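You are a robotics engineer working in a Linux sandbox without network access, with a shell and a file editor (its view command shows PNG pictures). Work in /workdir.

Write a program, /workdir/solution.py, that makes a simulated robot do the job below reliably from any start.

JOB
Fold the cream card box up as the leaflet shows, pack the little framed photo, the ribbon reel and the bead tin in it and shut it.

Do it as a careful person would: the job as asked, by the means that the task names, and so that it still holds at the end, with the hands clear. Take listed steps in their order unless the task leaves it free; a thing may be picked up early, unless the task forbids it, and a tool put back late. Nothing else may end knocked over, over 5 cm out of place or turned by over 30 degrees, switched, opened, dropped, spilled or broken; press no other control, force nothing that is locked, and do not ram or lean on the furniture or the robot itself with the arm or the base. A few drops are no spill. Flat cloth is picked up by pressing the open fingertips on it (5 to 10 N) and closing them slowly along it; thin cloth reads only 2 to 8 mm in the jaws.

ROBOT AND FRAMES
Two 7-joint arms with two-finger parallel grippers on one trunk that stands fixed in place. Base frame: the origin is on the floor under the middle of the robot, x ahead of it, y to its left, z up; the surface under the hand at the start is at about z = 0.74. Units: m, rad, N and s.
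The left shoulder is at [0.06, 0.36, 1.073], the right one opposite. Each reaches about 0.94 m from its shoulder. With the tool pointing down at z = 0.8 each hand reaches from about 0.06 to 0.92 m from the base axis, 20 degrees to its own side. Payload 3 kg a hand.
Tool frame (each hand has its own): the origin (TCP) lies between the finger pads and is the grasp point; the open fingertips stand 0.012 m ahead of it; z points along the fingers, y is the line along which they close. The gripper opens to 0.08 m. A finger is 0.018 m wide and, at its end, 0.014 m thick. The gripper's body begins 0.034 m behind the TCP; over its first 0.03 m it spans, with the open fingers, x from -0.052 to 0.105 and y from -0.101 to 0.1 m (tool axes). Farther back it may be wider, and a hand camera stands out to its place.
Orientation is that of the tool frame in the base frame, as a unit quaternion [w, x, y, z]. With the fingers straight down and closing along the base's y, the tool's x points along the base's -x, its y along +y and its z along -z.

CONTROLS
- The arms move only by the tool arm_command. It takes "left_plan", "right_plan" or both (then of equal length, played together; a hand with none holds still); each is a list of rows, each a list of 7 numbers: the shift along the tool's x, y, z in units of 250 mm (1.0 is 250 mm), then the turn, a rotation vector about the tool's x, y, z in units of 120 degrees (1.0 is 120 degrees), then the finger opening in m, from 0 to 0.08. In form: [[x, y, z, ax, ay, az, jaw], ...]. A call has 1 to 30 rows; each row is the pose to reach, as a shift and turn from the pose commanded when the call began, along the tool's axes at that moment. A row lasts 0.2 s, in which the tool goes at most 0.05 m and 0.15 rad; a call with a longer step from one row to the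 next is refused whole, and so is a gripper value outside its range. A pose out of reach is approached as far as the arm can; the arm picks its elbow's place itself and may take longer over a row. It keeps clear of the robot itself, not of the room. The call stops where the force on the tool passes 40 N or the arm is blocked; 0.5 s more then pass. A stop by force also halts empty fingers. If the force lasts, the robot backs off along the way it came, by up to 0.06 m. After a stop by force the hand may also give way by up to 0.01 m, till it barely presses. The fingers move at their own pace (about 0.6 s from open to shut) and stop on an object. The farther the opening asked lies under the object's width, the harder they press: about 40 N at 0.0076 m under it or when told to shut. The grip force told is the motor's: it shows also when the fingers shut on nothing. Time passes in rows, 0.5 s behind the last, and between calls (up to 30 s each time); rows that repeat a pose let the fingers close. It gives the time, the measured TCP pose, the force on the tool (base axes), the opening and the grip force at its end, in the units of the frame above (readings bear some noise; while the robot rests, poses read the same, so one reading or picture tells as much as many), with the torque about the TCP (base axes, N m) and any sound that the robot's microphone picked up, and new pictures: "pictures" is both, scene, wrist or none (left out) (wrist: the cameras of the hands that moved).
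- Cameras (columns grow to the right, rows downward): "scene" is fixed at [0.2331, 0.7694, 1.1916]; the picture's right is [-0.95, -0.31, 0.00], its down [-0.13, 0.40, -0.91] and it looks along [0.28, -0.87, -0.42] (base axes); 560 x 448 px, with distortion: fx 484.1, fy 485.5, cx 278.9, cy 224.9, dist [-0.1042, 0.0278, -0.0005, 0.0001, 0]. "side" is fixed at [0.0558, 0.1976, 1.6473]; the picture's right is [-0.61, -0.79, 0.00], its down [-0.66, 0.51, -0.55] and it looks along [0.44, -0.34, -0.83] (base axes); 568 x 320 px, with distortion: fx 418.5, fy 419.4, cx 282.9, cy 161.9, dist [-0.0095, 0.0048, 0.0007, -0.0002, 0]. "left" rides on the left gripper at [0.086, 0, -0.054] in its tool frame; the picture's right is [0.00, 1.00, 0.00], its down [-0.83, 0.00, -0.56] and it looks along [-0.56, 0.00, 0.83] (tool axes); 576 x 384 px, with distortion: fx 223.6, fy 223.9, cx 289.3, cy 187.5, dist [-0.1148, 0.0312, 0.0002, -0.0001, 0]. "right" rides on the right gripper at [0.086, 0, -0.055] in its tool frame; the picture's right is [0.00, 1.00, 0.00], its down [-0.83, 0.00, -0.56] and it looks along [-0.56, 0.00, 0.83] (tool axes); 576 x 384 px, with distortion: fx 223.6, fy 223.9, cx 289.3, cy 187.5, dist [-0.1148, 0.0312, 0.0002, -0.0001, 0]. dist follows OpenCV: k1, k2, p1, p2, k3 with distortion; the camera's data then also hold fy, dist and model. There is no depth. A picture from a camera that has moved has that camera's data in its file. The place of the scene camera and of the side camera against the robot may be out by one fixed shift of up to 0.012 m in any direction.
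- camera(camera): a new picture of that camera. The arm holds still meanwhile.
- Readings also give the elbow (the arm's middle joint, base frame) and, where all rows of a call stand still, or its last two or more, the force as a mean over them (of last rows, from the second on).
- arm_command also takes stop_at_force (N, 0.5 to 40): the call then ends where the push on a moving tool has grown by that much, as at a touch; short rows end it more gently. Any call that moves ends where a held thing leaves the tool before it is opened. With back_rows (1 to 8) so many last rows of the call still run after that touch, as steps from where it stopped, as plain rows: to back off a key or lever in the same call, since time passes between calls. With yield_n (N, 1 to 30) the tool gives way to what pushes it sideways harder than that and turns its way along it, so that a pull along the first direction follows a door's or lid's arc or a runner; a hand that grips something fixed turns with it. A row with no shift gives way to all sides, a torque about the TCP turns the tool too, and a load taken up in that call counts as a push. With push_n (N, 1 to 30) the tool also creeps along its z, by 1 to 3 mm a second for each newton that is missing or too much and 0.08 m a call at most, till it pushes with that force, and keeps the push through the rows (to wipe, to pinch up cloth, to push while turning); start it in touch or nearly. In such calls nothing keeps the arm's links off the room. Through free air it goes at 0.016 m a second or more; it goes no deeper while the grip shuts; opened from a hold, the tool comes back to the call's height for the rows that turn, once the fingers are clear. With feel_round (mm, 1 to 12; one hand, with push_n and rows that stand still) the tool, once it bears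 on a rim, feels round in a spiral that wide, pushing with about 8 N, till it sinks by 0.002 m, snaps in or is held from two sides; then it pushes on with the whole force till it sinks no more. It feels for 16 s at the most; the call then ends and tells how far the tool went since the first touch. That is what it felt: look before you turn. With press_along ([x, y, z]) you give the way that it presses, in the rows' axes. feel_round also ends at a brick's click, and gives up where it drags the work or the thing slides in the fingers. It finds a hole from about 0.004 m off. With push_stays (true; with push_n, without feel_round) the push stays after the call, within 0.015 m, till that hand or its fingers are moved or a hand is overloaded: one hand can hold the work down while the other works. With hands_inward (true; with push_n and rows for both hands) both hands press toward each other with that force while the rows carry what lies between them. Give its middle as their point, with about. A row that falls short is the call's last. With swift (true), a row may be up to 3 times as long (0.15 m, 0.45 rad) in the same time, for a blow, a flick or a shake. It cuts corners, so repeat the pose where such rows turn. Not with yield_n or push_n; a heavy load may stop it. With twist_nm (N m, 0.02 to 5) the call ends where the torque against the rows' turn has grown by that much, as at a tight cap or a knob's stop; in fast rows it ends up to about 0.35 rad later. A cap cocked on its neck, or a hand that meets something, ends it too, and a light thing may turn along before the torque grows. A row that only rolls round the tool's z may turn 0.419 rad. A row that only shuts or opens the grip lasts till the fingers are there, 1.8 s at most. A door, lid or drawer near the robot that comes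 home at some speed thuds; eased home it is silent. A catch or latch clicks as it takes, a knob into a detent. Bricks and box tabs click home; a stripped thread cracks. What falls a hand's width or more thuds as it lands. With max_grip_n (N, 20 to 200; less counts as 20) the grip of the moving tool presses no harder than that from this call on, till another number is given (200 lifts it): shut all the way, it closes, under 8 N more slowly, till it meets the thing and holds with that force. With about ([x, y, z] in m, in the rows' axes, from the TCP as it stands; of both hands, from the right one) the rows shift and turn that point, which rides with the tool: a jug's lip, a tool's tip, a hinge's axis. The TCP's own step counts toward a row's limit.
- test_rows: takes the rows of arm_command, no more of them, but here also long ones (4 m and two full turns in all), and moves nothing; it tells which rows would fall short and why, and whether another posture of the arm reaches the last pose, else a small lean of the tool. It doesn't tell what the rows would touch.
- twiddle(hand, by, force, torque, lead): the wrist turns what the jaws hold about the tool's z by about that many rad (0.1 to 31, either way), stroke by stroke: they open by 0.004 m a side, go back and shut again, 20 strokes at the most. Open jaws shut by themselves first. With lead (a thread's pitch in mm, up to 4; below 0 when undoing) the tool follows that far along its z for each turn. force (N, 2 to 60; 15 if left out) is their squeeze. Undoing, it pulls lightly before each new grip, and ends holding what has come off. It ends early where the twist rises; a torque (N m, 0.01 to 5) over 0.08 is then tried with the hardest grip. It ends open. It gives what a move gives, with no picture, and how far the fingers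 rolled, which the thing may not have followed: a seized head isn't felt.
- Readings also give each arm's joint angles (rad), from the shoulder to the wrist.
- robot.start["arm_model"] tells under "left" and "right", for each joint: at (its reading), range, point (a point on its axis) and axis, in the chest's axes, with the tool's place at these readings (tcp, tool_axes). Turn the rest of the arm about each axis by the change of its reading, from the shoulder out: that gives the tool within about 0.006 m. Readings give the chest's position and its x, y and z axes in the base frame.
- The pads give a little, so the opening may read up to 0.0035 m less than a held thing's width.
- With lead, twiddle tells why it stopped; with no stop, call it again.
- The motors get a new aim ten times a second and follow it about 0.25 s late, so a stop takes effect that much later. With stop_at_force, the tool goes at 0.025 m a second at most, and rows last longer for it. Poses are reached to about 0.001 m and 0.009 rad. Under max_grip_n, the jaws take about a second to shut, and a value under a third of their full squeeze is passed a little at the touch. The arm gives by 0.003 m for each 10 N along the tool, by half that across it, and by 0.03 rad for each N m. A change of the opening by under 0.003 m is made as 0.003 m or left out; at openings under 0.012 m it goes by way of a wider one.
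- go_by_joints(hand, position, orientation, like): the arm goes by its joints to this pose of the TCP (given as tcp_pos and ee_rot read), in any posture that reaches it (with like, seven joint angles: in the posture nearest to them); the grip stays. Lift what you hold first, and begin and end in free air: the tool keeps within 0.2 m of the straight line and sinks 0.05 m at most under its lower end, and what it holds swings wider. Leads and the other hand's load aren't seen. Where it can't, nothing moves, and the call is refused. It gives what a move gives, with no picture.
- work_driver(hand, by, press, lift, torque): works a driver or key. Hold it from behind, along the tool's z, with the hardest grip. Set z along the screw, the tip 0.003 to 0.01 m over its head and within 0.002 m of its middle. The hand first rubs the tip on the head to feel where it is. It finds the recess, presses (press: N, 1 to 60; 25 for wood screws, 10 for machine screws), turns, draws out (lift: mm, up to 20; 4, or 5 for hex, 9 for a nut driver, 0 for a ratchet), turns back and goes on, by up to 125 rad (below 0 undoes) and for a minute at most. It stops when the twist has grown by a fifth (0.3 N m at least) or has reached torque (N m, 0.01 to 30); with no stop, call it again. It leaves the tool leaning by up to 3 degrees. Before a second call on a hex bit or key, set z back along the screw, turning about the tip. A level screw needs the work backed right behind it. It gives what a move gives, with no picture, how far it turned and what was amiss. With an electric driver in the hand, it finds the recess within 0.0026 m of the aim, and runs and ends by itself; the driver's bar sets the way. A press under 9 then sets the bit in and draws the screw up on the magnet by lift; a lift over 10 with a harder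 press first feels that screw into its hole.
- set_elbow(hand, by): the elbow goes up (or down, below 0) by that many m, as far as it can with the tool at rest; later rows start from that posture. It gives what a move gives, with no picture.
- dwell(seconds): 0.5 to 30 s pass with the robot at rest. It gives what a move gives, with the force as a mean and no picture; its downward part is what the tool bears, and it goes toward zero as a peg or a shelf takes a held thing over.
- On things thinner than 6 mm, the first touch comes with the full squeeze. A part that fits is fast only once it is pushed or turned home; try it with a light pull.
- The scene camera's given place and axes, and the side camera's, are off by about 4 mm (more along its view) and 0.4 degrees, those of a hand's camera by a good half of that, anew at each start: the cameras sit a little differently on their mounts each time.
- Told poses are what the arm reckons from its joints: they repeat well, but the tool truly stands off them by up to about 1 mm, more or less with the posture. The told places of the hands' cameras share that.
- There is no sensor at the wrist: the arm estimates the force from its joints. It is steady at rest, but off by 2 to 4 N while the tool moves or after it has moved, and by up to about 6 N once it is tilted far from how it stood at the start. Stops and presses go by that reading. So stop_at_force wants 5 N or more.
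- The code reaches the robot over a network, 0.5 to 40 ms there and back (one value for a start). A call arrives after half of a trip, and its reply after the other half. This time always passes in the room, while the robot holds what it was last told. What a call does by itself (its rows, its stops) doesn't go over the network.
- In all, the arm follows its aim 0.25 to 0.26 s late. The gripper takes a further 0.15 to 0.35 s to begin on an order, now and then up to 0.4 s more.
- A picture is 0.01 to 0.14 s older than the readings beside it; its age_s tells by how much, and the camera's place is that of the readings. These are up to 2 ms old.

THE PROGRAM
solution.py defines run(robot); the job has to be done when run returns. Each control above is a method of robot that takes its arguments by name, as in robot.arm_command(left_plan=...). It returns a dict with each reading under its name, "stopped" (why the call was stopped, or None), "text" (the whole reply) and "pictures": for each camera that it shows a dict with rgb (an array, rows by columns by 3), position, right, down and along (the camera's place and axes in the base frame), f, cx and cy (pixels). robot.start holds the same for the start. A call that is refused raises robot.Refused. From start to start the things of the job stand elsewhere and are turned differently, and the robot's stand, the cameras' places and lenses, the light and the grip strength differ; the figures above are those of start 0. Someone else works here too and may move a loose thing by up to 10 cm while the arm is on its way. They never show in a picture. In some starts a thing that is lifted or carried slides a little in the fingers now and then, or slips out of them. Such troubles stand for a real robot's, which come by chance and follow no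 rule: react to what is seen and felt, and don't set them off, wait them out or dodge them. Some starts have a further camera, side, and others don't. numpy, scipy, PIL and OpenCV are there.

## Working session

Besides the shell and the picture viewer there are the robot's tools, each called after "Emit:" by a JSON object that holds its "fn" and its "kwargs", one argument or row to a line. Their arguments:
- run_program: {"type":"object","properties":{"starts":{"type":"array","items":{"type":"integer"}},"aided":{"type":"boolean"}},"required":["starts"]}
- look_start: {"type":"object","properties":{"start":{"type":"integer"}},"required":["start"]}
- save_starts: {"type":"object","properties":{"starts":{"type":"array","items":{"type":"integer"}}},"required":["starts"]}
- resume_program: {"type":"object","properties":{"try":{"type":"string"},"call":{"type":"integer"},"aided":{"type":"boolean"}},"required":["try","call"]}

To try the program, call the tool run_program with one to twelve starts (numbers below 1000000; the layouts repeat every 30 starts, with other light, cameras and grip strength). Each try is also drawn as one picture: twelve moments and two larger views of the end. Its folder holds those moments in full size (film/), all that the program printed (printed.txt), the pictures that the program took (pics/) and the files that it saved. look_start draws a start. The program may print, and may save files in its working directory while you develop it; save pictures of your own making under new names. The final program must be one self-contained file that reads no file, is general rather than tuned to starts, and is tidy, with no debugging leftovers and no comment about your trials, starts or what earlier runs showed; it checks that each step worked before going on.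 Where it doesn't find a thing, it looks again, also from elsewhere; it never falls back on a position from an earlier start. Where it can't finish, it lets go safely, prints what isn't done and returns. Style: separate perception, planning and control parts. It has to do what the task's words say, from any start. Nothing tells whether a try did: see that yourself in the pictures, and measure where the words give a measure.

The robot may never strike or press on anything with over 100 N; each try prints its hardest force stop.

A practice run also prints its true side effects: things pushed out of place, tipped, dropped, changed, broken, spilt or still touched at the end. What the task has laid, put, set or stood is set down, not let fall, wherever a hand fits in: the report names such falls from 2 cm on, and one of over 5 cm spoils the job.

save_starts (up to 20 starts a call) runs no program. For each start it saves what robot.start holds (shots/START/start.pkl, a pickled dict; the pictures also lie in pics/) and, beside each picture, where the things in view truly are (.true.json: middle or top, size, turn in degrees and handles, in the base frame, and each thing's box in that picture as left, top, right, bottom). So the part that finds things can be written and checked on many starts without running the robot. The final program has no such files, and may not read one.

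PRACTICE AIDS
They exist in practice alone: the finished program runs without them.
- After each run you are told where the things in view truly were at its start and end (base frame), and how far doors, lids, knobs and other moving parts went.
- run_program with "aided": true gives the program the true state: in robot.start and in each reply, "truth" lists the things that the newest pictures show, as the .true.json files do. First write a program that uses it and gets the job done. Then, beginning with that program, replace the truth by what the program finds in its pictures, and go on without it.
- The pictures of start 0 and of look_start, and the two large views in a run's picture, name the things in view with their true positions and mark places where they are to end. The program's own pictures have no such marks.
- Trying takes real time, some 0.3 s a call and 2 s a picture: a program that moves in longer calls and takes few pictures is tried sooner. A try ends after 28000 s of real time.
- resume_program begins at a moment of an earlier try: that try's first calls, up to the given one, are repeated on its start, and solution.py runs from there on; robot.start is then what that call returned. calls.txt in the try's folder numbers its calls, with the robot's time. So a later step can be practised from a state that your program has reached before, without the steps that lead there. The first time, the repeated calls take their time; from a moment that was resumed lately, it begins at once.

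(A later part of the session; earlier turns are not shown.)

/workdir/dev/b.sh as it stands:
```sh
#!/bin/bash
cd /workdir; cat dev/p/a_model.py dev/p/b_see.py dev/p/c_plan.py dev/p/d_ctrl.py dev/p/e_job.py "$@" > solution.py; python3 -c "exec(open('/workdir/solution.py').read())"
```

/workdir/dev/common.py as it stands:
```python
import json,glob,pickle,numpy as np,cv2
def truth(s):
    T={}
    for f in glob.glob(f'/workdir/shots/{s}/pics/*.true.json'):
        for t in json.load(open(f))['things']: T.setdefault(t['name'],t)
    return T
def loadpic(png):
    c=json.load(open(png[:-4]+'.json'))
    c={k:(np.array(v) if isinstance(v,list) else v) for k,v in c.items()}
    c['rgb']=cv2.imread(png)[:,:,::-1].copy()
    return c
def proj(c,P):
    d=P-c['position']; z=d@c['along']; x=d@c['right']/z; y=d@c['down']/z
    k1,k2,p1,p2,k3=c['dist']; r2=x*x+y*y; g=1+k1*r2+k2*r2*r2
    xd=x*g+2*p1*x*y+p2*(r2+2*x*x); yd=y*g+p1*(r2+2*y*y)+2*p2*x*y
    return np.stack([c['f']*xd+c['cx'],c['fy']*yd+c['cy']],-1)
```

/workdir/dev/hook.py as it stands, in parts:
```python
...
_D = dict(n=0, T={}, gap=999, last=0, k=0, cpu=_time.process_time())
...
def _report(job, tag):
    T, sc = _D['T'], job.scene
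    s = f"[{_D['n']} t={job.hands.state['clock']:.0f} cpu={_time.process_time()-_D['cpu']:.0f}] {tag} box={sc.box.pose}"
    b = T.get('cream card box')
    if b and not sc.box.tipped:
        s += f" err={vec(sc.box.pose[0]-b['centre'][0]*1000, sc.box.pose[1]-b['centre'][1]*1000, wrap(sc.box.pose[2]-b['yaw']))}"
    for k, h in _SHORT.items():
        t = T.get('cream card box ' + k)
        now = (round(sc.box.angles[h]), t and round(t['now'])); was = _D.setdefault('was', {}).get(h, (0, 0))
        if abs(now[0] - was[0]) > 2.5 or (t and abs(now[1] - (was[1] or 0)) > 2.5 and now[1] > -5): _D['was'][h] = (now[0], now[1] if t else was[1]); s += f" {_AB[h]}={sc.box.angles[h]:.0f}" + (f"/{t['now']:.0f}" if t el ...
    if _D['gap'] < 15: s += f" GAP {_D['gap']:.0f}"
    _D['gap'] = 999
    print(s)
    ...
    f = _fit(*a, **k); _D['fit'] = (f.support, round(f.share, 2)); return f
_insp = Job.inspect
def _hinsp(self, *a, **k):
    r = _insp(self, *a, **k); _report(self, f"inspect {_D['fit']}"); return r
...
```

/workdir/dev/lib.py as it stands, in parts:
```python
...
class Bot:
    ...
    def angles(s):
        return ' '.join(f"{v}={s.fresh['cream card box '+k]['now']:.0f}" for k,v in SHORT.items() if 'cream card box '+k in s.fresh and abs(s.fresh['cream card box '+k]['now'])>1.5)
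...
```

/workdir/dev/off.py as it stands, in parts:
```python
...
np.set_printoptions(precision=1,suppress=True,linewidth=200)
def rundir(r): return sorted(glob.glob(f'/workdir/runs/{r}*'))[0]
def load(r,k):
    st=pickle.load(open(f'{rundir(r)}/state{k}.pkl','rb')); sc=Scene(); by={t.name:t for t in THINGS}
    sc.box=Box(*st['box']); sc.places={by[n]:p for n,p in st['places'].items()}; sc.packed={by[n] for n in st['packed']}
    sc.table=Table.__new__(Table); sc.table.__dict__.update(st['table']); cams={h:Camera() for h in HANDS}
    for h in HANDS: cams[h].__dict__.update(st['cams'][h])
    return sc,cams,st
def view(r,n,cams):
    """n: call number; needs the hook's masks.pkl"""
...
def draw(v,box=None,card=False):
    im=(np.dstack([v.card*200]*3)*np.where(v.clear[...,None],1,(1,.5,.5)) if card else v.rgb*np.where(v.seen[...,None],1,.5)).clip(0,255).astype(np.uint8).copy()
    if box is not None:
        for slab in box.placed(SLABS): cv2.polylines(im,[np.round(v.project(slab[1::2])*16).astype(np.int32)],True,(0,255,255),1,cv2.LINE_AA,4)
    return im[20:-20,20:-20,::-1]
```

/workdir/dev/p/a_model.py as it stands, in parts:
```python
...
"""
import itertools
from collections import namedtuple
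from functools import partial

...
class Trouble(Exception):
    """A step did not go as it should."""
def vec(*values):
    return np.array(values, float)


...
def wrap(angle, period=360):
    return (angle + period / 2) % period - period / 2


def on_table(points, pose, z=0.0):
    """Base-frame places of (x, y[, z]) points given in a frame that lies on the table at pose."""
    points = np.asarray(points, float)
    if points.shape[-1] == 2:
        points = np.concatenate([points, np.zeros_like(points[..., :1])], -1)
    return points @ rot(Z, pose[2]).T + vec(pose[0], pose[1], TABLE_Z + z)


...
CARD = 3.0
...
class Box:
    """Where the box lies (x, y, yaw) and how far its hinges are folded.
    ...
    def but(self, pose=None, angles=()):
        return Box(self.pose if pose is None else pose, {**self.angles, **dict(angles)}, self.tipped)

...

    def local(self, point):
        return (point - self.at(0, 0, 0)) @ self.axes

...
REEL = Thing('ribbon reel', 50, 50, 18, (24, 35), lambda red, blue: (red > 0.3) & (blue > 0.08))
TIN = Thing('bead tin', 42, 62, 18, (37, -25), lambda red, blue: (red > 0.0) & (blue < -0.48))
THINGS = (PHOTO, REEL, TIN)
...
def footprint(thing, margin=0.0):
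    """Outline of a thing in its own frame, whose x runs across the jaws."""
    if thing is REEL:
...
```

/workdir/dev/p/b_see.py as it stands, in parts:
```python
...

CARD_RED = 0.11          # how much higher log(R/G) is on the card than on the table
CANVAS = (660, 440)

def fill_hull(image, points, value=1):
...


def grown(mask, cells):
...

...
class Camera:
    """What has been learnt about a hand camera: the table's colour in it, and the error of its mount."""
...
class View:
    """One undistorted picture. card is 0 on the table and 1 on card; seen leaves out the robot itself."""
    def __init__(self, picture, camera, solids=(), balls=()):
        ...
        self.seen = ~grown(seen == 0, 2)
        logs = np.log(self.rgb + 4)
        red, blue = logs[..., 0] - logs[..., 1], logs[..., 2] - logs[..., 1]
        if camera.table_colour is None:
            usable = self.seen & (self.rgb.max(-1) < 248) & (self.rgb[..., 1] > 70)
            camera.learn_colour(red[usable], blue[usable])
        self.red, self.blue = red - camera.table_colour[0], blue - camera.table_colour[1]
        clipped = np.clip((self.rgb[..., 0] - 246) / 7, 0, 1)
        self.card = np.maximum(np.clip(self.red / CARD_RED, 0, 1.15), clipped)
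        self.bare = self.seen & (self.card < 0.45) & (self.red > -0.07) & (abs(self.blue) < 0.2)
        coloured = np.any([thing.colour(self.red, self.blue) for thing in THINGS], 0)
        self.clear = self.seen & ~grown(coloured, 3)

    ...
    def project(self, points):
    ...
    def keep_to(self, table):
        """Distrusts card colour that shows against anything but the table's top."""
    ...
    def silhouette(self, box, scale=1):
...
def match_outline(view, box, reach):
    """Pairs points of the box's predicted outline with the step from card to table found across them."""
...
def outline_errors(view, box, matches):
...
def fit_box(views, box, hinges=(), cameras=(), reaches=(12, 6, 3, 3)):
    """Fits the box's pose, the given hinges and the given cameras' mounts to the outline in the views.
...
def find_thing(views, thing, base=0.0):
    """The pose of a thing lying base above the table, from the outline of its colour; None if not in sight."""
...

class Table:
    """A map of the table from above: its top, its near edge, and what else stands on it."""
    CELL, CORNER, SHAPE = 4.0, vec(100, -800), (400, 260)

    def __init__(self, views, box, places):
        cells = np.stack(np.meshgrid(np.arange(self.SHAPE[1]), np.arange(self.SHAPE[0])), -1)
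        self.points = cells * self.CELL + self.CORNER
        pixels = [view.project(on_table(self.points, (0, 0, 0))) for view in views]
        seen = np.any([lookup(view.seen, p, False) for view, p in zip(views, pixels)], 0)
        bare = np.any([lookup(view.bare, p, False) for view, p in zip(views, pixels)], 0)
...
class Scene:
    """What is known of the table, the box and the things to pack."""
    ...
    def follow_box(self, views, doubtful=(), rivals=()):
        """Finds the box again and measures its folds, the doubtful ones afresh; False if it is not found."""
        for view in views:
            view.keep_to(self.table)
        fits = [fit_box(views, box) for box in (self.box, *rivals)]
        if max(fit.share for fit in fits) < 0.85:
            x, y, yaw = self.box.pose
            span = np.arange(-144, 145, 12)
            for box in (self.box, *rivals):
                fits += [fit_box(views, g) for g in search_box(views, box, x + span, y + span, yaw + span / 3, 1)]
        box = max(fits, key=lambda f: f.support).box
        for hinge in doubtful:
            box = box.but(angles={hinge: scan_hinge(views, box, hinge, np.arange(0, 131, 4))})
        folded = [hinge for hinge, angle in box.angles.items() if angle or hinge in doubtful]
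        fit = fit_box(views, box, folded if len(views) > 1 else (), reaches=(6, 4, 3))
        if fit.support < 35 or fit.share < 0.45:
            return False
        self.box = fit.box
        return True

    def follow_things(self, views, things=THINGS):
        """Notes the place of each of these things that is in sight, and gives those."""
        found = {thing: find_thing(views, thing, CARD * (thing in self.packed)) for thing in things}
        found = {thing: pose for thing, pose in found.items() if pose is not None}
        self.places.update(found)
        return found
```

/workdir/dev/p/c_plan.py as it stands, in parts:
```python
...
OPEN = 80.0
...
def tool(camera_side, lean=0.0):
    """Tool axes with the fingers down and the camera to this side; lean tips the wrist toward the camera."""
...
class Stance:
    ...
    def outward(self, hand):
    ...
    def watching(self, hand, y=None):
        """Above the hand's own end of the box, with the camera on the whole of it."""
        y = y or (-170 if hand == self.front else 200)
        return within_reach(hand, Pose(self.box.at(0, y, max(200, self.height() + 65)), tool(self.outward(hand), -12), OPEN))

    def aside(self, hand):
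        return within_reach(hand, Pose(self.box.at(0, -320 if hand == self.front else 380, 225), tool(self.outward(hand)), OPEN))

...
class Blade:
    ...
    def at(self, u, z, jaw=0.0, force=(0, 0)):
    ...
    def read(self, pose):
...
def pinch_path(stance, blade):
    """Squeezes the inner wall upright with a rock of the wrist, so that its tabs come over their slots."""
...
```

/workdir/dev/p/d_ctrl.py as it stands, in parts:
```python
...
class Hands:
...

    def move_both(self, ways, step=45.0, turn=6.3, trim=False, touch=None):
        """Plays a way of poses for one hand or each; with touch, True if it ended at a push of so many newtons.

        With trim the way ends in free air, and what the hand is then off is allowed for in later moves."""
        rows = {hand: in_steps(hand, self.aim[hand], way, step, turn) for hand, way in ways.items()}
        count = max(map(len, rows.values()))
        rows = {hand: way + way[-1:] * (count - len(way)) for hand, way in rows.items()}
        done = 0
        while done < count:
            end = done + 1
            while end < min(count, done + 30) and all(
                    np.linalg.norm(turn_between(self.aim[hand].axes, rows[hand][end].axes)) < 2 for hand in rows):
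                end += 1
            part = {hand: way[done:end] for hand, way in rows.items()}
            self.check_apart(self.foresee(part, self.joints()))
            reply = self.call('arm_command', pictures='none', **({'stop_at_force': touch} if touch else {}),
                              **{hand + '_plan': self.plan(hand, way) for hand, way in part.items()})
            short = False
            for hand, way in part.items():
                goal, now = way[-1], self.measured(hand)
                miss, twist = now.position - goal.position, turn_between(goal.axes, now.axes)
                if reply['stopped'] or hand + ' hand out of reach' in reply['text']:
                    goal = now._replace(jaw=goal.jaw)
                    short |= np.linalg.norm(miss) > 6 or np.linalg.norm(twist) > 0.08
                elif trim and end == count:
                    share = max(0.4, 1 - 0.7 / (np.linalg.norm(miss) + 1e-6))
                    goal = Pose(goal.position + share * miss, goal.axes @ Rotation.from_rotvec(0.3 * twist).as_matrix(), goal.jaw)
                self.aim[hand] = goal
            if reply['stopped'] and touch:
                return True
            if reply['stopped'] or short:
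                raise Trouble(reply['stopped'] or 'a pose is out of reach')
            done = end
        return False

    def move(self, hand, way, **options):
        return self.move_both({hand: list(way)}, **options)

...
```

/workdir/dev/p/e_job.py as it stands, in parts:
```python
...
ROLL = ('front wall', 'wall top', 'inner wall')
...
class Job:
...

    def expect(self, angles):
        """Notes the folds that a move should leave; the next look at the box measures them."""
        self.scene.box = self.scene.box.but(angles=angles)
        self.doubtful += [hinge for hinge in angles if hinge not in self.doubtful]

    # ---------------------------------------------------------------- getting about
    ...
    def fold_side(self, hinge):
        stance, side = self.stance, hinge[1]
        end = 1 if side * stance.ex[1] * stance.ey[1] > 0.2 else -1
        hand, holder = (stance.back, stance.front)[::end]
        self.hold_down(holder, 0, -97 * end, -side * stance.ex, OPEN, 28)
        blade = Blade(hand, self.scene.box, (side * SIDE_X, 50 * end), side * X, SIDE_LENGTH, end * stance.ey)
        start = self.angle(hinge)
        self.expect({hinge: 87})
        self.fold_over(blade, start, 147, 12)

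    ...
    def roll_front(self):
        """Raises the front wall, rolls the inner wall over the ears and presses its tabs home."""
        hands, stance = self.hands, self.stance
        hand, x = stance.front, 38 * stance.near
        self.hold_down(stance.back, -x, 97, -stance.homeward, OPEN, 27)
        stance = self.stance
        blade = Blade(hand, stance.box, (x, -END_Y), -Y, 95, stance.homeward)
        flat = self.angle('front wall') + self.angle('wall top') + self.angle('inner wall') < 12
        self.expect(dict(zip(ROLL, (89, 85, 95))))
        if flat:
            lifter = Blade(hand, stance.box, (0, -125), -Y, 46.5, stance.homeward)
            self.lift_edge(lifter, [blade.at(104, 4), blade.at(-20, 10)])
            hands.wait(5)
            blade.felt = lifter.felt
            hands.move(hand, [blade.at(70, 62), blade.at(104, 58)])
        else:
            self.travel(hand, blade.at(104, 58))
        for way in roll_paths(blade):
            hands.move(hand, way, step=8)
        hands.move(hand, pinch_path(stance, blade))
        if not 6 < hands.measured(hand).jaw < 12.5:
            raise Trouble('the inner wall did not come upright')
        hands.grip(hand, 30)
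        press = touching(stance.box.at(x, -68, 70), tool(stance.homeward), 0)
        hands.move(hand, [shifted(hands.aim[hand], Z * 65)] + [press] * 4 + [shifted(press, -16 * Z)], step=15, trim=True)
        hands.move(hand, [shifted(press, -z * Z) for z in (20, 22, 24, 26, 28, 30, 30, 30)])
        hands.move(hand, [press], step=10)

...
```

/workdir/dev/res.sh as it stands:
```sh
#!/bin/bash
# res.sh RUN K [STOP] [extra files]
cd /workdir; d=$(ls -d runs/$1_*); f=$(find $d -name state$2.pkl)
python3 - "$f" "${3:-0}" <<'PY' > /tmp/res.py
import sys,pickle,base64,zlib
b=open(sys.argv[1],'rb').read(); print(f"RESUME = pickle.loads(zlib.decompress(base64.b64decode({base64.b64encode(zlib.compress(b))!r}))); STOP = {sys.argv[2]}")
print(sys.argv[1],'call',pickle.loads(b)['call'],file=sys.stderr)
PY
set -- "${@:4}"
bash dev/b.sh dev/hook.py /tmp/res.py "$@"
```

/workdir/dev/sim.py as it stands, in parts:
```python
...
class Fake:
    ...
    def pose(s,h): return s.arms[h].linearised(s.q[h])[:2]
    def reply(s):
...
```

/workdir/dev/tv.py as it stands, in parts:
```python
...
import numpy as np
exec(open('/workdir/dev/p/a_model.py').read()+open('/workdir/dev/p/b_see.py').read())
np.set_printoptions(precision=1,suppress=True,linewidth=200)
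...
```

```bash
cd /workdir; cat > /tmp/col.py <<'E'
exec(open('/workdir/dev/off.py').read())
from common import truth
W,H=260,200
img=np.full((5*H,6*W,3),255,np.uint8)
for s in range(30):
    T=truth(s); b=T['cream card box']; box=Box((b['centre'][0]*1000,b['centre'][1]*1000,b['yaw']))
    a=img[s//6*H:s//6*H+H,s%6*W:s%6*W+W]
    def put(x,y,c):
        u=((x-60)/198*(W-6)).astype(int); w=((0.18-y)/0.22*H).astype(int); k=(u>=0)&(u<W)&(w>=0)&(w<H); a[w[k],u[k]]=c
    for y in (0,.05,.1,.15): a[int((0.18-y)/.22*H)]=200
    for x in (100,150,200,250): a[:,int((x-60)/198*(W-6))]=200
    for h,c in (('left',(0,0,255)),('right',(255,0,0))):
        pic=loadpic(f'/workdir/shots/{s}/pics/000_{h}.png'); cam=Camera(); v=View(pic,cam)
        v.seen[250:]=False
        sil=v.silhouette(box); inner=~grown(~sil,5)&v.seen; ring=grown(sil,14)&~grown(sil,5)&v.seen
        put(v.rgb[...,0][inner],v.red[inner],c); put(v.rgb[...,0][ring],v.red[ring],(0,160,0))
    cv2.putText(a,str(s),(4,16),0,0.6,(0,0,0),2); a[:,-1]=0; a[-1]=0
cv2.imwrite('/workdir/out/col.png',img)
E
python3 /tmp/col.py
```

```text
(no output)
```

View /workdir/out/col.png

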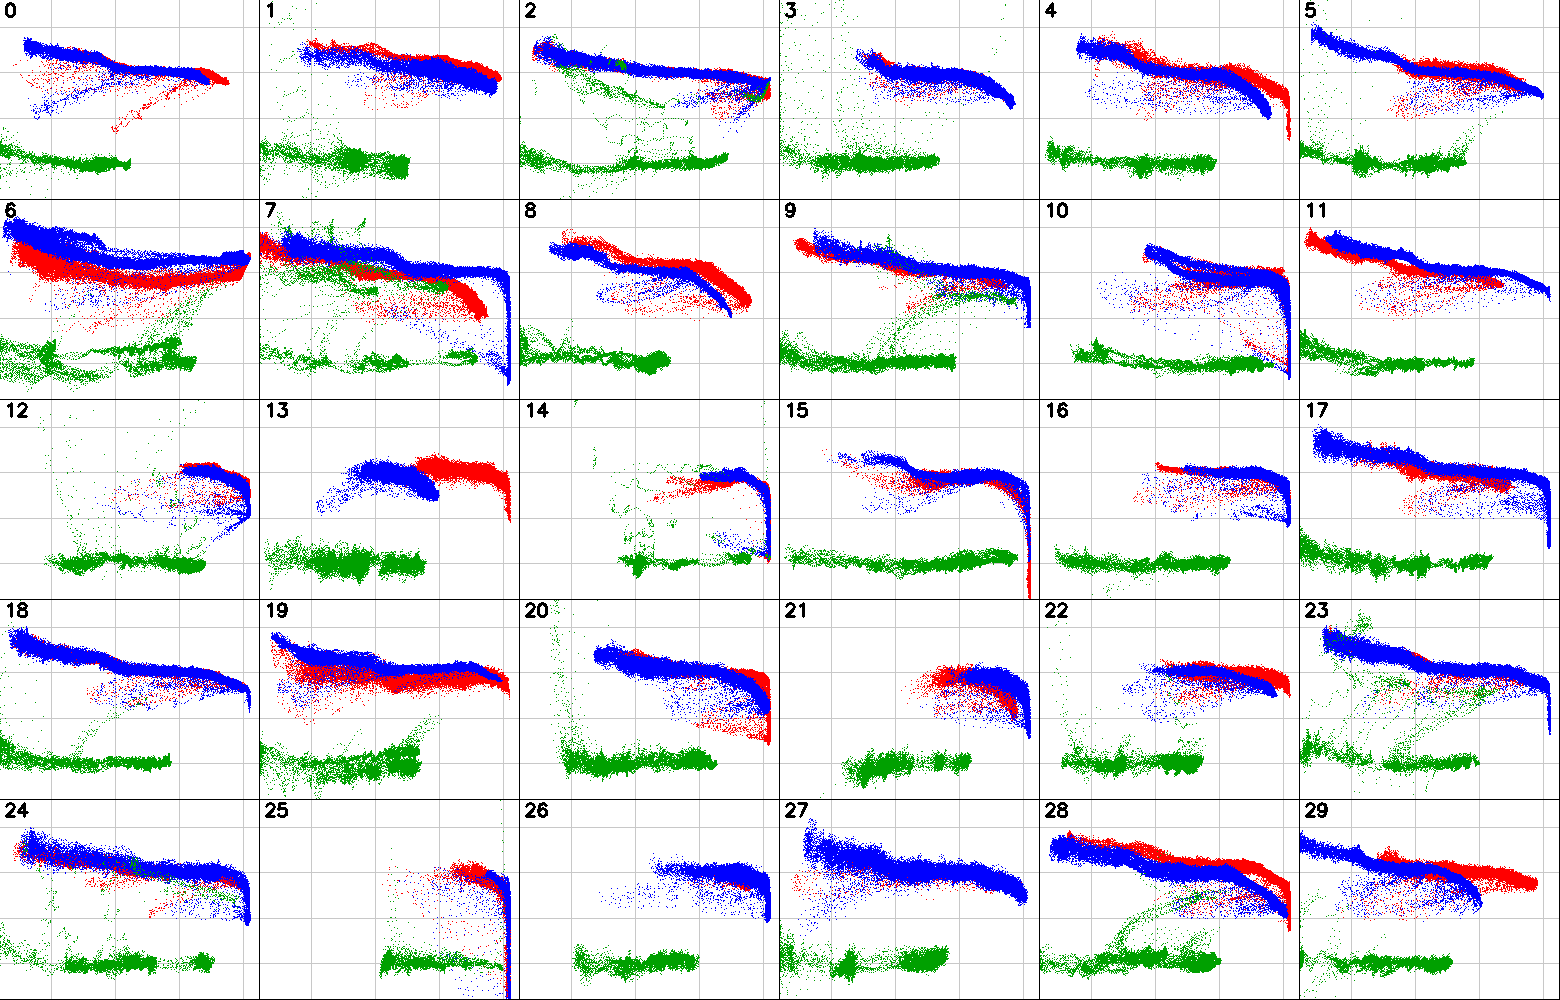

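```bash
cd /workdir; grep -h heard runs/06[4-8]*/printed.txt | cut -c1-120; tail -22 runs/068_start22/printed.txt | cut -c1-200; grep -n "camera" runs/068_start22/calls.txt | sed -n '/^4[3-9]/p' | cut -c1-60 | tr '\n' ';'
```

```text
   ! 194 heard: click, click
   ! 229 heard: click, click
   ! 223 heard: click, click
[282 t=575 cpu=66] inspect (151, 0.76) box=[557.   22.2 181. ] Rw=93/94
== 11 fold the far wing (call 280)
[309 t=630 cpu=70] inspect (145, 0.74) box=[556.6  22.8 180.5] Lw=94/94
== 12 fold the flap (call 307)
[337 t=688 cpu=75] inspect (124, 0.64) box=[554.6  31.7 181.1] F=86/89 Fl=40/59 Lw=97/94 GAP 6
[357 t=716 cpu=78] inspect (127, 0.65) box=[555.6  26.7 180.5] Fl=53/59
[378 t=764 cpu=83] inspect (116, 0.8) box=[555.9  24.5 180.2] Fl=60/62 Lw=94/94
== 13 set the tray down (call 376)
[396 t=797 cpu=87] inspect (279, 0.94) box=[556.   24.2 179.9] err=[ 1.  -0.8 -0.1] F=91/89 B=39/40 Lw=97/94
== 14 pack the little framed photo (call 394)
[414 t=830 cpu=90] inspect (281, 0.96) box=[559.7  24.7 179.3] err=[ 1.7 -0.3 -0.7]
== 15 pack the ribbon reel (call 412)
[434 t=860 cpu=92] inspect (280, 0.95) box=[559.4  25.1 179.4] err=[ 1.4  0.1 -0.6]
== 16 pack the bead tin (call 432)
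[454 t=892 cpu=94] inspect (278, 0.94) box=[558.9  24.5 179.3] err=[ 0.9 -1.5 -0.7] T=87/86 Fl=63/62
   ! 477 stopped in row 1 (left hand): the force on the tool passed its limit at 40 N (the readings are from after the stop); the commanded pose is now the measured one
   TROUBLE at 477 ['pack:1416', 'pick:1197', 'grip:1000', 'move:996', 'move_both:991']
Trying to pack the bead tin: stopped in row 1 (left hand): the force on the tool passed its limit at 40 N (the readings are from after the stop); the commanded pose is now the measured one.
[486 t=936 cpu=97] inspect (277, 0.93) box=[558.7  24.9 179.4] err=[ 1.7 -0.1 -0.6]
== 17 shut the lid (call 484)
[513 t=989 cpu=101] inspect (208, 0.8) box=[558.6  28.2 179.2] err=[0.6 1.2 0.2] RBe=93/90 LBe=93/89 F=94/89 B=83/87 L=91/94 Fl=89/86
The box is folded, packed and shut.
45:45 77.6 s camera;46:46 77.7 s camera;433:433 859.9 s camera;434:434 860.0 s camera;441:441 871.1 s camera;453:453 892.0 s camera;454:454 892.0 s camera;458:458 899.4 s camera;459:459 899.4 s camera;463:463 903.3 s camera;464:464 903.3 s camera;475:475 919.9 s camera;485:485 936.0 s camera;486:486 936.0 s camera;
```

```bash
cd /workdir; python3 - <<'E'
exec(open('/workdir/dev/off.py').read())
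sc,cams,st=load('068_start22',17)
ims=[]
for n in (453,454,485,486):
    v=view('068_start22',n,cams); im=draw(v).copy()
    for t in THINGS:
        p=find_thing([v],t,3)
        print(n,t.name,None if p is None else (sc.box.local(vec(*p[:2],740))[:2],round(wrap(p[2]-sc.box.pose[2],180))))
        m=t.colour(v.red,v.blue)[20:-20,20:-20]; cs=cv2.findContours(m.astype(np.uint8),cv2.RETR_EXTERNAL,cv2.CHAIN_APPROX_NONE)[0]; cv2.drawContours(im,cs,-1,(0,255,0),1)
    c=v.project(sc.box.at(0,0,20)).astype(int)-20
    ims.append(cv2.resize(cv2.getRectSubPix(im,(240,180),tuple(map(float,c))),None,fx=2.5,fy=2.5,interpolation=cv2.INTER_CUBIC))
cv2.imwrite('/workdir/out/a.png',np.vstack([np.hstack(ims[:2]),np.hstack(ims[2:])]))
E
```

```text
453 little framed photo None
453 ribbon reel (array([21.5, 34.2]), 1)
453 bead tin None
454 little framed photo (array([-31.5, -14.8]), 0)
454 ribbon reel (array([23.2, 33. ]), 1)
454 bead tin None
485 little framed photo None
485 ribbon reel (array([21.3, 34.4]), 8)
485 bead tin None
486 little framed photo (array([-36.2, -15.3]), 1)
486 ribbon reel (array([22.7, 32.9]), 8)
486 bead tin (array([ 15.9, -27.3]), -1)
```

View /workdir/out/a.png

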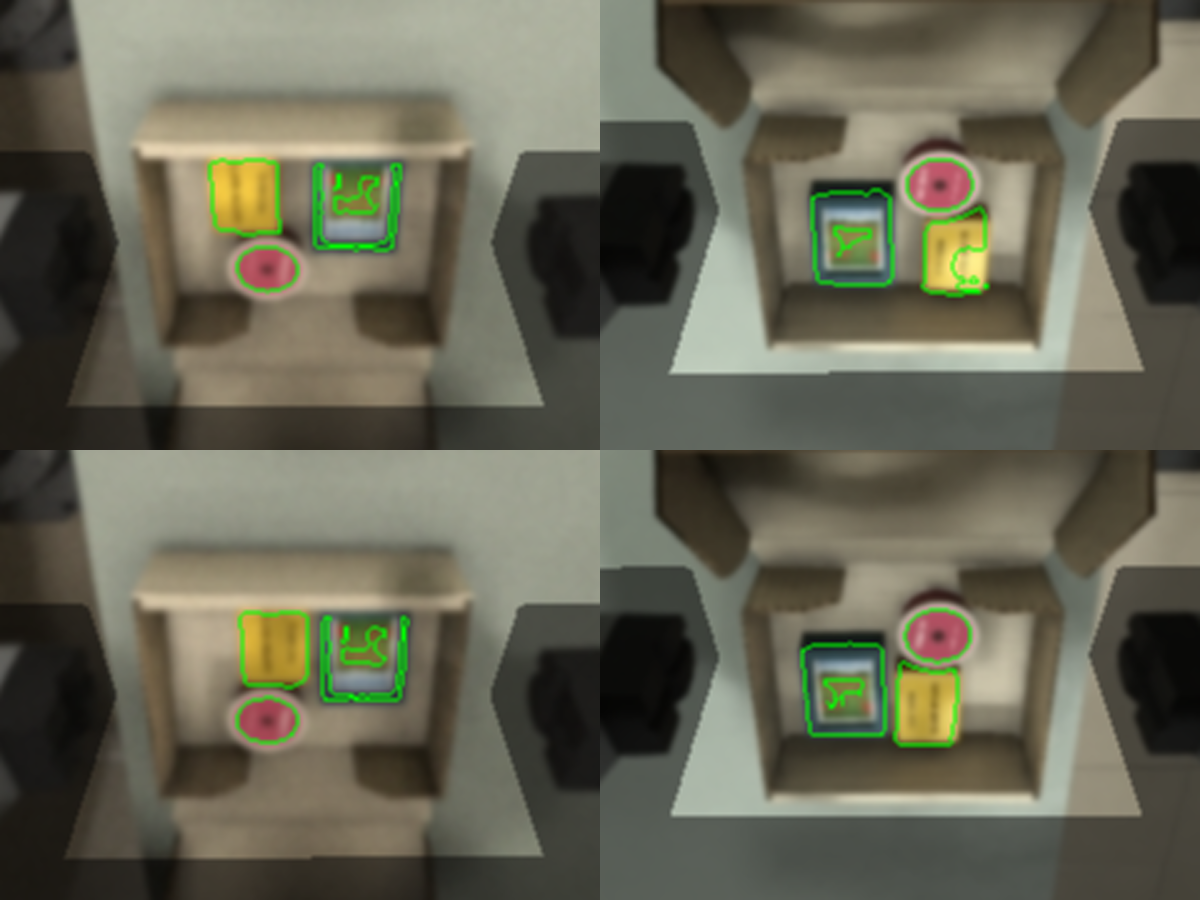

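```bash
cd /workdir; python3 - <<'E'
import re
p='/workdir/dev/p/b_see.py'; s=open(p).read()
s=s.replace("""CARD_RED = 0.11          # how much higher log(R/G) is on the card than on the table
""","""# How much higher log(R/G) is on the card than on the table, by the card's brightness
CARD_RED = ((60, 130, 200, 235, 250), (0.125, 0.105, 0.09, 0.07, 0.05))
""")
s=s.replace("""        self.card = np.maximum(np.clip(self.red / CARD_RED, 0, 1.15), clipped)
""","""        full = np.interp(cv2.blur(cv2.dilate(self.rgb[..., 0], np.ones((9, 9))), (7, 7)), *CARD_RED)
        self.card = np.maximum(np.clip(self.red / full, 0, 1.3), clipped)
""")
open(p,'w').write(s)
E
python3 - <<'E'
exec(open('/workdir/dev/off.py').read())
v=None
sc,cams,st=load('068_start22',17)
v=view('068_start22',454,cams); u,w=v.project(sc.box.at(42,-35,21)).astype(int); print(v.rgb[w,u-20:u+12:3],v.red[w,u-20:u+12:3]*100,v.blue[w,u-20:u+12:3]*100)
def show(r,k,ns,ang={},pose=None):
    sc,cams,st=load(r,k); vs=[view(r,n,cams) for n in ns]
    for v in vs: v.keep_to(sc.table)
    box=sc.box.but(pose,ang); f=fit_box(vs,box); print(r,ns,f.box.pose,f.support,round(f.share,2),[(lambda g:(g.support,round(g.share,2),g.box.pose))(fit_box([v],box)) for v in vs])
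    ims=[]
    for v in vs:
        im=draw(v,f.box,True).copy(); m=match_outline(v,f.box,3); e=outline_errors(v,f.box,m)
        for t,x in zip(m.target,e): cv2.circle(im,(int(t[0]-20),int(t[1]-20)),2,(0,255,0) if abs(x)<1.3 else (0,0,255),-1)
        ims.append(np.hstack([draw(v),im]))
    return np.vstack(ims)
a=show('068_start22',12,(336,337),{'flap':59})
show('068_start14',2,(128,129),{('side',1):86,('front ear',1):-12,('back ear',1):-12},(594,20.5,180.3))
show('068_start14',2,(134,),{('side',1):86,('front ear',1):-12,('back ear',1):-12},(594,20.5,180.3))
show('068_start7',2,(98,99),{('side',1):86,('front ear',1):-12,('back ear',1):-12},(378,41,180.3))
cv2.imwrite('/workdir/out/a.png',a)
E
```

```text
[[118.9 114.1  97. ]
 [123.5 110.7  68.6]
 [212.2 183.4  82.9]
 [204.9 178.   82.1]
 [237.8 212.1 107.8]
 [253.4 231.5 125.2]
 [230.  209.8 122.2]
 [237.7 219.8 131.9]
 [254.9 238.5 140.6]
 [240.9 222.4 131.2]
 [143.2 131.1  91.7]] [10.5 17.1 20.9 20.3 17.8 15.4 15.6 14.3 13.1 14.4 15.1] [ -5.8 -35.9 -67.  -64.9 -56.  -50.2 -42.9 -40.  -41.9 -41.7 -24.6]
068_start22 (336, 337) [556.1  27.9 180.2] 95 0.48 [(46, 0.42, array([554.9,  30.8, 180.8])), (97, 0.93, array([555.6,  23.6, 180.4]))]
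068_start14 (128, 129) [594.1  20.8 180.5] 106 0.77 [(41, 0.75, array([594. ,  20.4, 180.6])), (59, 0.72, array([595.6,  21.2, 180.1]))]
068_start14 (134,) [593.8  20.7 180.7] 38 0.69 [(38, 0.69, array([593.8,  20.7, 180.7]))]Traceback (most recent call last):
  File "<stdin>", line 18, in <module>
  File "<stdin>", line 6, in show
  File "<string>", line 19, in view
ValueError: 98 is not in list
```

View /workdir/out/a.png

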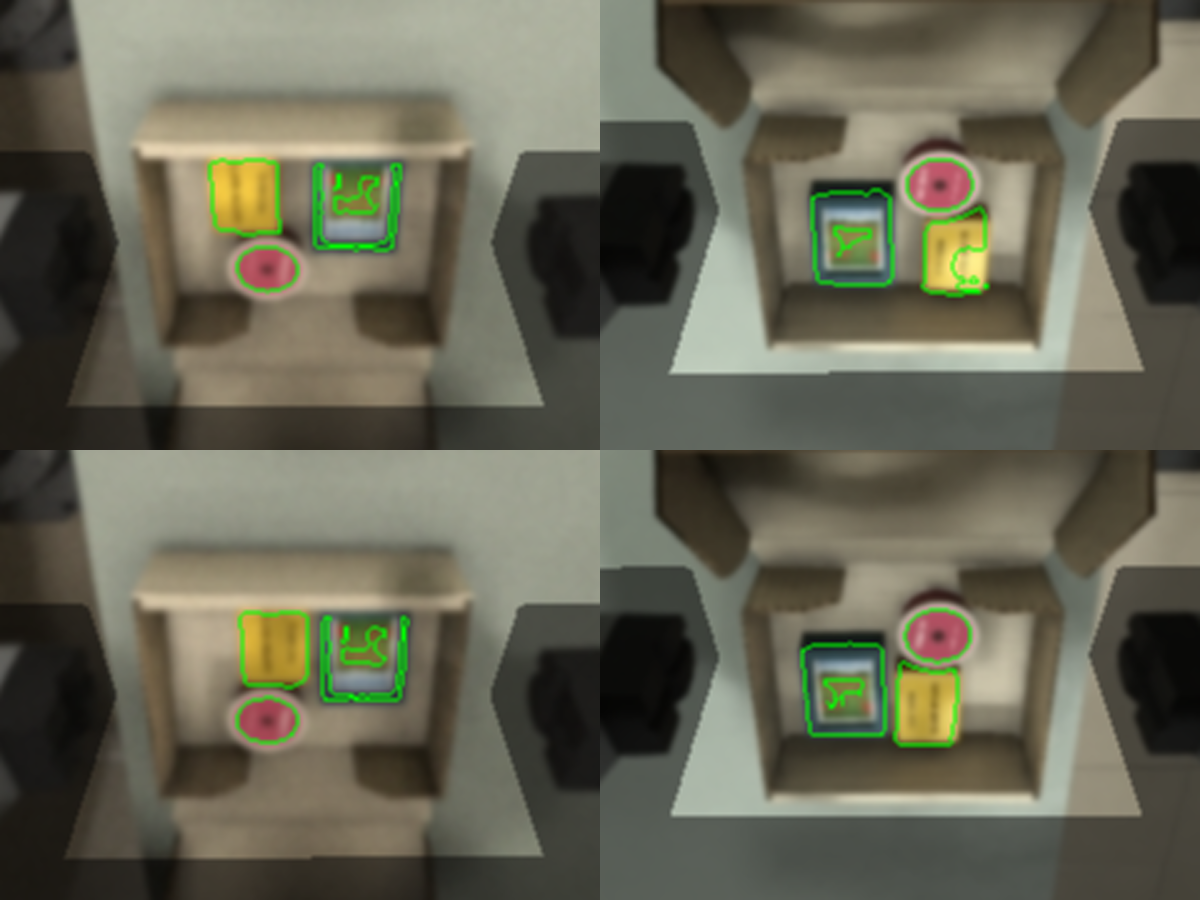

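```bash
cd /workdir; cat >> dev/off.py <<'E'
def marked(v,box):
    im=draw(v,box,True).copy(); m=match_outline(v,box,3); e=outline_errors(v,box,m)
    for t,x in zip(m.target,e): cv2.circle(im,(int(t[0]-20),int(t[1]-20)),2,(0,255,0) if abs(x)<1.3 else (0,0,255),-1)
    return np.hstack([draw(v),im])
def show(r,k,ns,ang={},pose=None,hinges=()):
    sc,cams,st=load(r,k); vs=[view(r,n,cams) for n in ns]
    for v in vs: v.keep_to(sc.table)
    box=sc.box.but(pose,ang); f=fit_box(vs,box,hinges); print(r,ns,f.box.pose,f.support,round(f.share,2),{h:round(f.box.angles[h]) for h in hinges},[(lambda g:(g.support,round(g.share,2),g.box.pose))(fit_box([v],box)) for v in vs])
    return np.vstack([marked(v,f.box) for v in vs])
def save(*ims): cv2.imwrite('/workdir/out/a.png',np.vstack(ims))
E
rm out/a.png; python3 - <<'E'
exec(open('/workdir/dev/off.py').read())
save(show('068_start22',12,(336,337),{'flap':59}), show('068_start14',2,(134,),{('side',1):86,('front ear',1):-12,('back ear',1):-12},(594,20.5,180.3)))
E
```

```text
068_start22 (336, 337) [556.1  27.9 180.2] 95 0.48 {} [(46, 0.42, array([554.9,  30.8, 180.8])), (97, 0.93, array([555.6,  23.6, 180.4]))]
068_start14 (134,) [593.8  20.7 180.7] 38 0.69 {} [(38, 0.69, array([593.8,  20.7, 180.7]))]
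```

View /workdir/out/a.png

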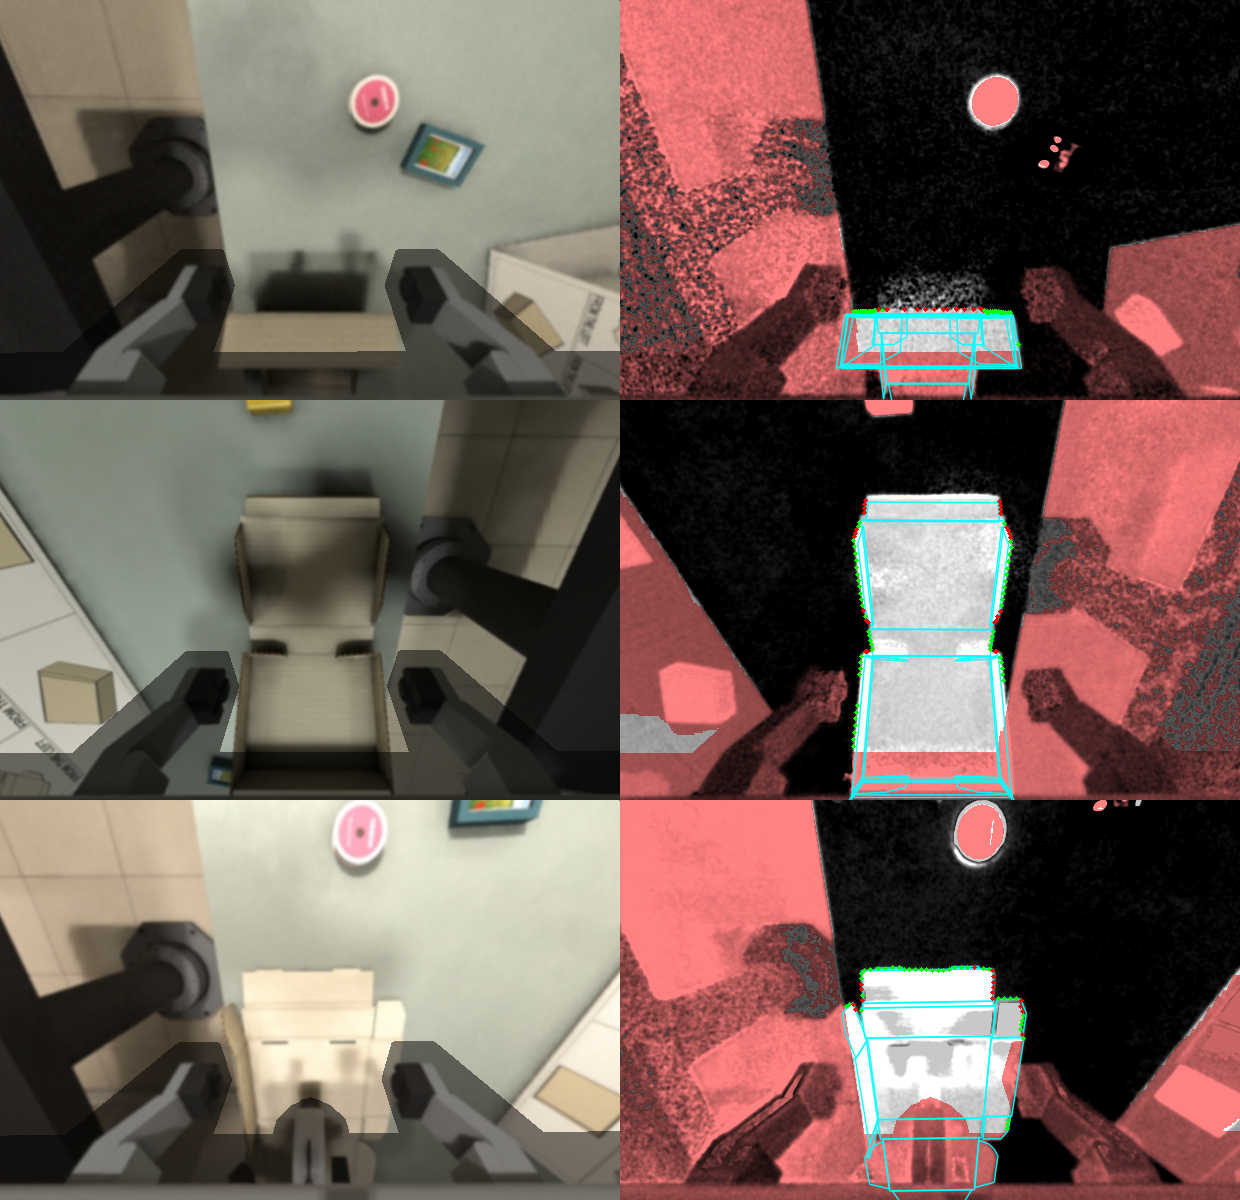

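```bash
cd /workdir; python3 - <<'E'
def sub(f,*pairs):
    p=f'/workdir/dev/p/{f}.py'; s=open(p).read()
    for a,b in zip(pairs[::2],pairs[1::2]):
        assert s.count(a)==1,(s.count(a),a); s=s.replace(a,b)
    open(p,'w').write(s)
open('/workdir/dev/sub.py','w').write('''def sub(f,*pairs):
    p=f'/workdir/dev/p/{f}.py' if '/' not in f else f; s=open(p).read()
    for a,b in zip(pairs[::2],pairs[1::2]):
        assert s.count(a)==1,(s.count(a),a); s=s.replace(a,b)
    open(p,'w').write(s)
''')
sub('b_see',
"""# How much higher log(R/G) is on the card than on the table, by the card's brightness
CARD_RED = ((60, 130, 200, 235, 250), (0.125, 0.105, 0.09, 0.07, 0.05))
""","""# By brightness: how much higher log(R/G) is on the card than on the table, and how much it rises in shade
CARD_RED = ((130, 200, 235, 250), (0.105, 0.09, 0.07, 0.05))
SHADE_RED = ((25, 60, 110), (0.045, 0.018, 0))
""",
"np.clip(self.red / full, 0, 1.3)","np.clip((self.red - np.interp(self.rgb[..., 0], *SHADE_RED)) / full, 0, 1.3)",
"""        fits = [fit_box(views, box) for box in (self.box, *rivals)]
""","""        loose = ['back wall'] if self.box.angles['back wall'] and len(views) > 1 else []
        fits = [fit_box(views, box, loose) for box in (self.box, *rivals)]
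""",
"fits += [fit_box(views, g) for g in","fits += [fit_box(views, g, loose) for g in",
"""        folded = [hinge for hinge, angle in box.angles.items() if angle or hinge in doubtful]
        fit = fit_box(views, box, folded if len(views) > 1 else (), reaches=(6, 4, 3))
""","""        fit = fit_box(views, box, list(dict.fromkeys([*loose, *doubtful])), reaches=(6, 4, 3))
""",
'''        """Notes the place of each of these things that is in sight, and gives those."""
        found = {thing: find_thing(views, thing, CARD * (thing in self.packed)) for thing in things}
        found = {thing: pose for thing, pose in found.items() if pose is not None}
        self.places.update(found)
        return found''',
'''        """Notes the place of each of these things that is in sight, and gives those."""
        found = {}
        for thing in things:
            pose = find_thing(views, thing, CARD * (thing in self.packed))
            if pose is None and thing in self.packed:
                self.places.pop(thing, None)
                if any(shows_at(view, thing, self.box.seat(thing), CARD) for view in views):
                    pose = self.box.seat(thing)
            if pose is not None:
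                found[thing] = pose
        self.places.update(found)
        return found''',
'''class Table:
''','''def shows_at(view, thing, pose, base):
    """Whether the thing's colour fills this place and no more, even if glare or a wall spoils its outline."""
    def cover(margin):
        mask = np.zeros(view.seen.shape, np.uint8)
        for z in (base, base + thing.height)[margin == 0:]:
            fill_hull(mask, view.project(on_table(footprint(thing, margin), pose, z)))
        return mask > 0

    coloured = (thing.colour(view.red, view.blue) & view.seen).astype(np.uint8)
    coloured = cv2.morphologyEx(coloured, cv2.MORPH_OPEN, np.ones((2, 2), np.uint8)) > 0
    inside, spread = coloured & cover(7), np.zeros(view.seen.shape, np.uint8)
    if inside.sum() < 30 or (coloured & cover(20)).sum() > 1.15 * inside.sum():
        return False
    fill_hull(spread, np.argwhere(inside)[:, ::-1])
    return spread[cover(0)].mean() > 0.5


class Table:
''')
sub('a_model',
"""    def local(self, point):
""","""    def seat(self, thing):
        return vec(*self.at(*thing.seat, 0)[:2], self.pose[2])

    def local(self, point):
""",
"(red > 0.0) & (blue < -0.48)","(red > 0.0) & (blue < -0.38)")
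sub('c_plan',"tool(self.outward(hand), -12), OPEN))","tool(self.outward(hand)), OPEN))")
sub('d_ctrl',
'''    def move_both(self, ways, step=45.0, turn=6.3, trim=False, touch=None):
        """Plays a way of poses for one hand or each; with touch, True if it ended at a push of so many newtons.

        With trim the way ends in free air, and what the hand is then off is allowed for in later moves."""
''','''    def move_both(self, ways, step=45.0, turn=6.3, trim=False, touch=None, sliding=False):
        """Plays a way of poses for one hand or each.

        With trim the way ends in free air, and what the hand is then off is allowed for in later moves.
        With touch it is given up at a push of so many newtons. With sliding, card may slip from the jaws."""
''',
"""            short = False
""","""            slip = re.search(r'row (\\d+).*held thing left', reply['stopped'] or '')
            short = False
""",
"""            if reply['stopped'] and touch:
                return True
            if reply['stopped'] or short:
                raise Trouble(reply['stopped'] or 'a pose is out of reach')
            done = end
        return False
""","""            if sliding and slip:
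                end = done + int(slip[1])
            elif reply['stopped'] or short:
                raise Trouble(reply['stopped'] or 'a pose is out of reach')
            done = end
""",
"        return self.move_both({hand: list(way)}, **options)","        self.move_both({hand: list(way)}, **options)")
sub('a_model',"import itertools\n","import itertools\nimport re\n")
sub('e_job',
'''    def expect(self, angles):
        """Notes the folds that a move should leave; the next look at the box measures them."""
        self.scene.box = self.scene.box.but(angles=angles)
        self.doubtful += [hinge for hinge in angles if hinge not in self.doubtful]
''','''    def expect(self, angles, besides=()):
        """Notes the folds that a move should leave; the next look measures them, but not those besides."""
        self.scene.box = self.scene.box.but(angles={**angles, **dict(besides)})
        self.doubtful += [hinge for hinge in angles if hinge not in self.doubtful]
''',
"        self.expect({hinge: 87})\n","        self.expect({hinge: 87}, {('front ear', side): -12, ('back ear', side): -12})\n",
"""        self.expect(dict(zip(ROLL, (89, 85, 95))))
""","""        self.expect({'front wall': 89}, {'wall top': 85, 'inner wall': 95})
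""",
"""            hands.move(hand, way, step=8)
        hands.move(hand, pinch_path(stance, blade))
""","""            hands.move(hand, way, step=8, sliding=True)
        hands.move(hand, pinch_path(stance, blade), sliding=True)
""")
sub('/workdir/dev/hook.py',"_insp = Job.inspect\n","""_follow = Scene.follow_box
def _hfollow(self, views, doubtful=(), rivals=()):
    b = self.box; r = _follow(self, views, doubtful, rivals)
    pickle.dump(dict(n=_D['n'], k=_D['k'], count=len(views), box=(b.pose, b.angles, b.tipped), doubtful=list(doubtful), rivals=[(x.pose, x.angles, x.tipped) for x in rivals],
                     ok=r, truth=dict(_D['T']), after=(self.box.pose, self.box.angles, self.box.tipped)), open('follows.pkl', 'ab'))
    if not r: print('   follow failed', _D['n'], _D['fit'])
    return r
Scene.follow_box = _hfollow
_insp = Job.inspect
""")
E
python3 - <<'E'
exec(open('/workdir/dev/off.py').read())
show('068_start22',12,(336,337),{'flap':59},hinges=['back wall'])
sc,cams,st=load('068_start22',17)
for n in (453,454,485,486):
    v=view('068_start22',n,cams); print(n,[(shows_at(v,t,sc.box.seat(t),3),find_thing([v],t,3) is not None) for t in THINGS])
E
cat > /tmp/ex.py <<'E'
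STOP = 9
E
bash dev/res.sh 068_start7 8 9 2>&1; ls -d runs/068_start7*
```

```text
068_start22 (336, 337) [556.1  23.8 180.3] 121 0.9 {'back wall': 40} [(73, 0.69, array([555.3,  29.1, 180.5])), (99, 0.95, array([555.6,  23.8, 180.4]))]
453 [(np.True_, False), (np.True_, True), (np.True_, False)]
454 [(np.True_, True), (np.True_, True), (np.True_, False)]
485 [(np.True_, False), (np.True_, True), (False, False)]
486 [(np.True_, True), (np.True_, True), (False, True)]
ls: cannot access 'runs/068_start7_*': No such file or directory
Traceback (most recent call last):
  File "<stdin>", line 2, in <module>
FileNotFoundError: [Errno 2] No such file or directory: './runs/068_start0/state8.pkl\n./runs/068_start22/state8.pkl\n./runs/068_start7/state8.pkl\n./runs/066_start5/state8.pkl'
runs/068_start7Traceback (most recent call last):
  File "<stdin>", line 123, in <module>
  File "<stdin>", line 2, in sub
FileNotFoundError: [Errno 2] No such file or directory: '/workdir/dev/p//workdir/dev/hook.py.py'
```

```bash
cd /workdir; python3 - <<'E'
exec(open('/workdir/dev/sub.py').read())
sub('/workdir/dev/hook.py',"_insp = Job.inspect\n","""_follow = Scene.follow_box
def _hfollow(self, views, doubtful=(), rivals=()):
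    b = self.box; r = _follow(self, views, doubtful, rivals)
    pickle.dump(dict(n=_D['n'], k=_D['k'], count=len(views), box=(b.pose, b.angles, b.tipped), doubtful=list(doubtful), rivals=[(x.pose, x.angles, x.tipped) for x in rivals],
                     ok=r, truth=dict(_D['T']), after=(self.box.pose, self.box.angles, self.box.tipped)), open('follows.pkl', 'ab'))
    if not r: print('   follow failed', _D['n'], _D['fit'])
    return r
Scene.follow_box = _hfollow
_insp = Job.inspect
""")
sub('/workdir/dev/res.sh','d=$(ls -d runs/$1_*); f=$(find $d -name state$2.pkl)','f=runs/$1/state$2.pkl')
sub('/workdir/dev/off.py',"def rundir(r): return sorted(glob.glob(f'/workdir/runs/{r}*'))[0]","def rundir(r): return f'/workdir/runs/{r}'")
E
bash dev/res.sh 068_start7 8 11 2>&1; sed -n 284,292p runs/068_start7/calls.txt | cut -c1-200
```

```text
runs/068_start7/state8.pkl call 269
284 555.6 s arm_command
285 560.4 s arm_command
286 564.3 s arm_command
287 570.8 s arm_command
288 576.6 s arm_command
289 578.3 s arm_command
290 580.9 s arm_command
291 583.4 s arm_command
292 584.3 s arm_command
```

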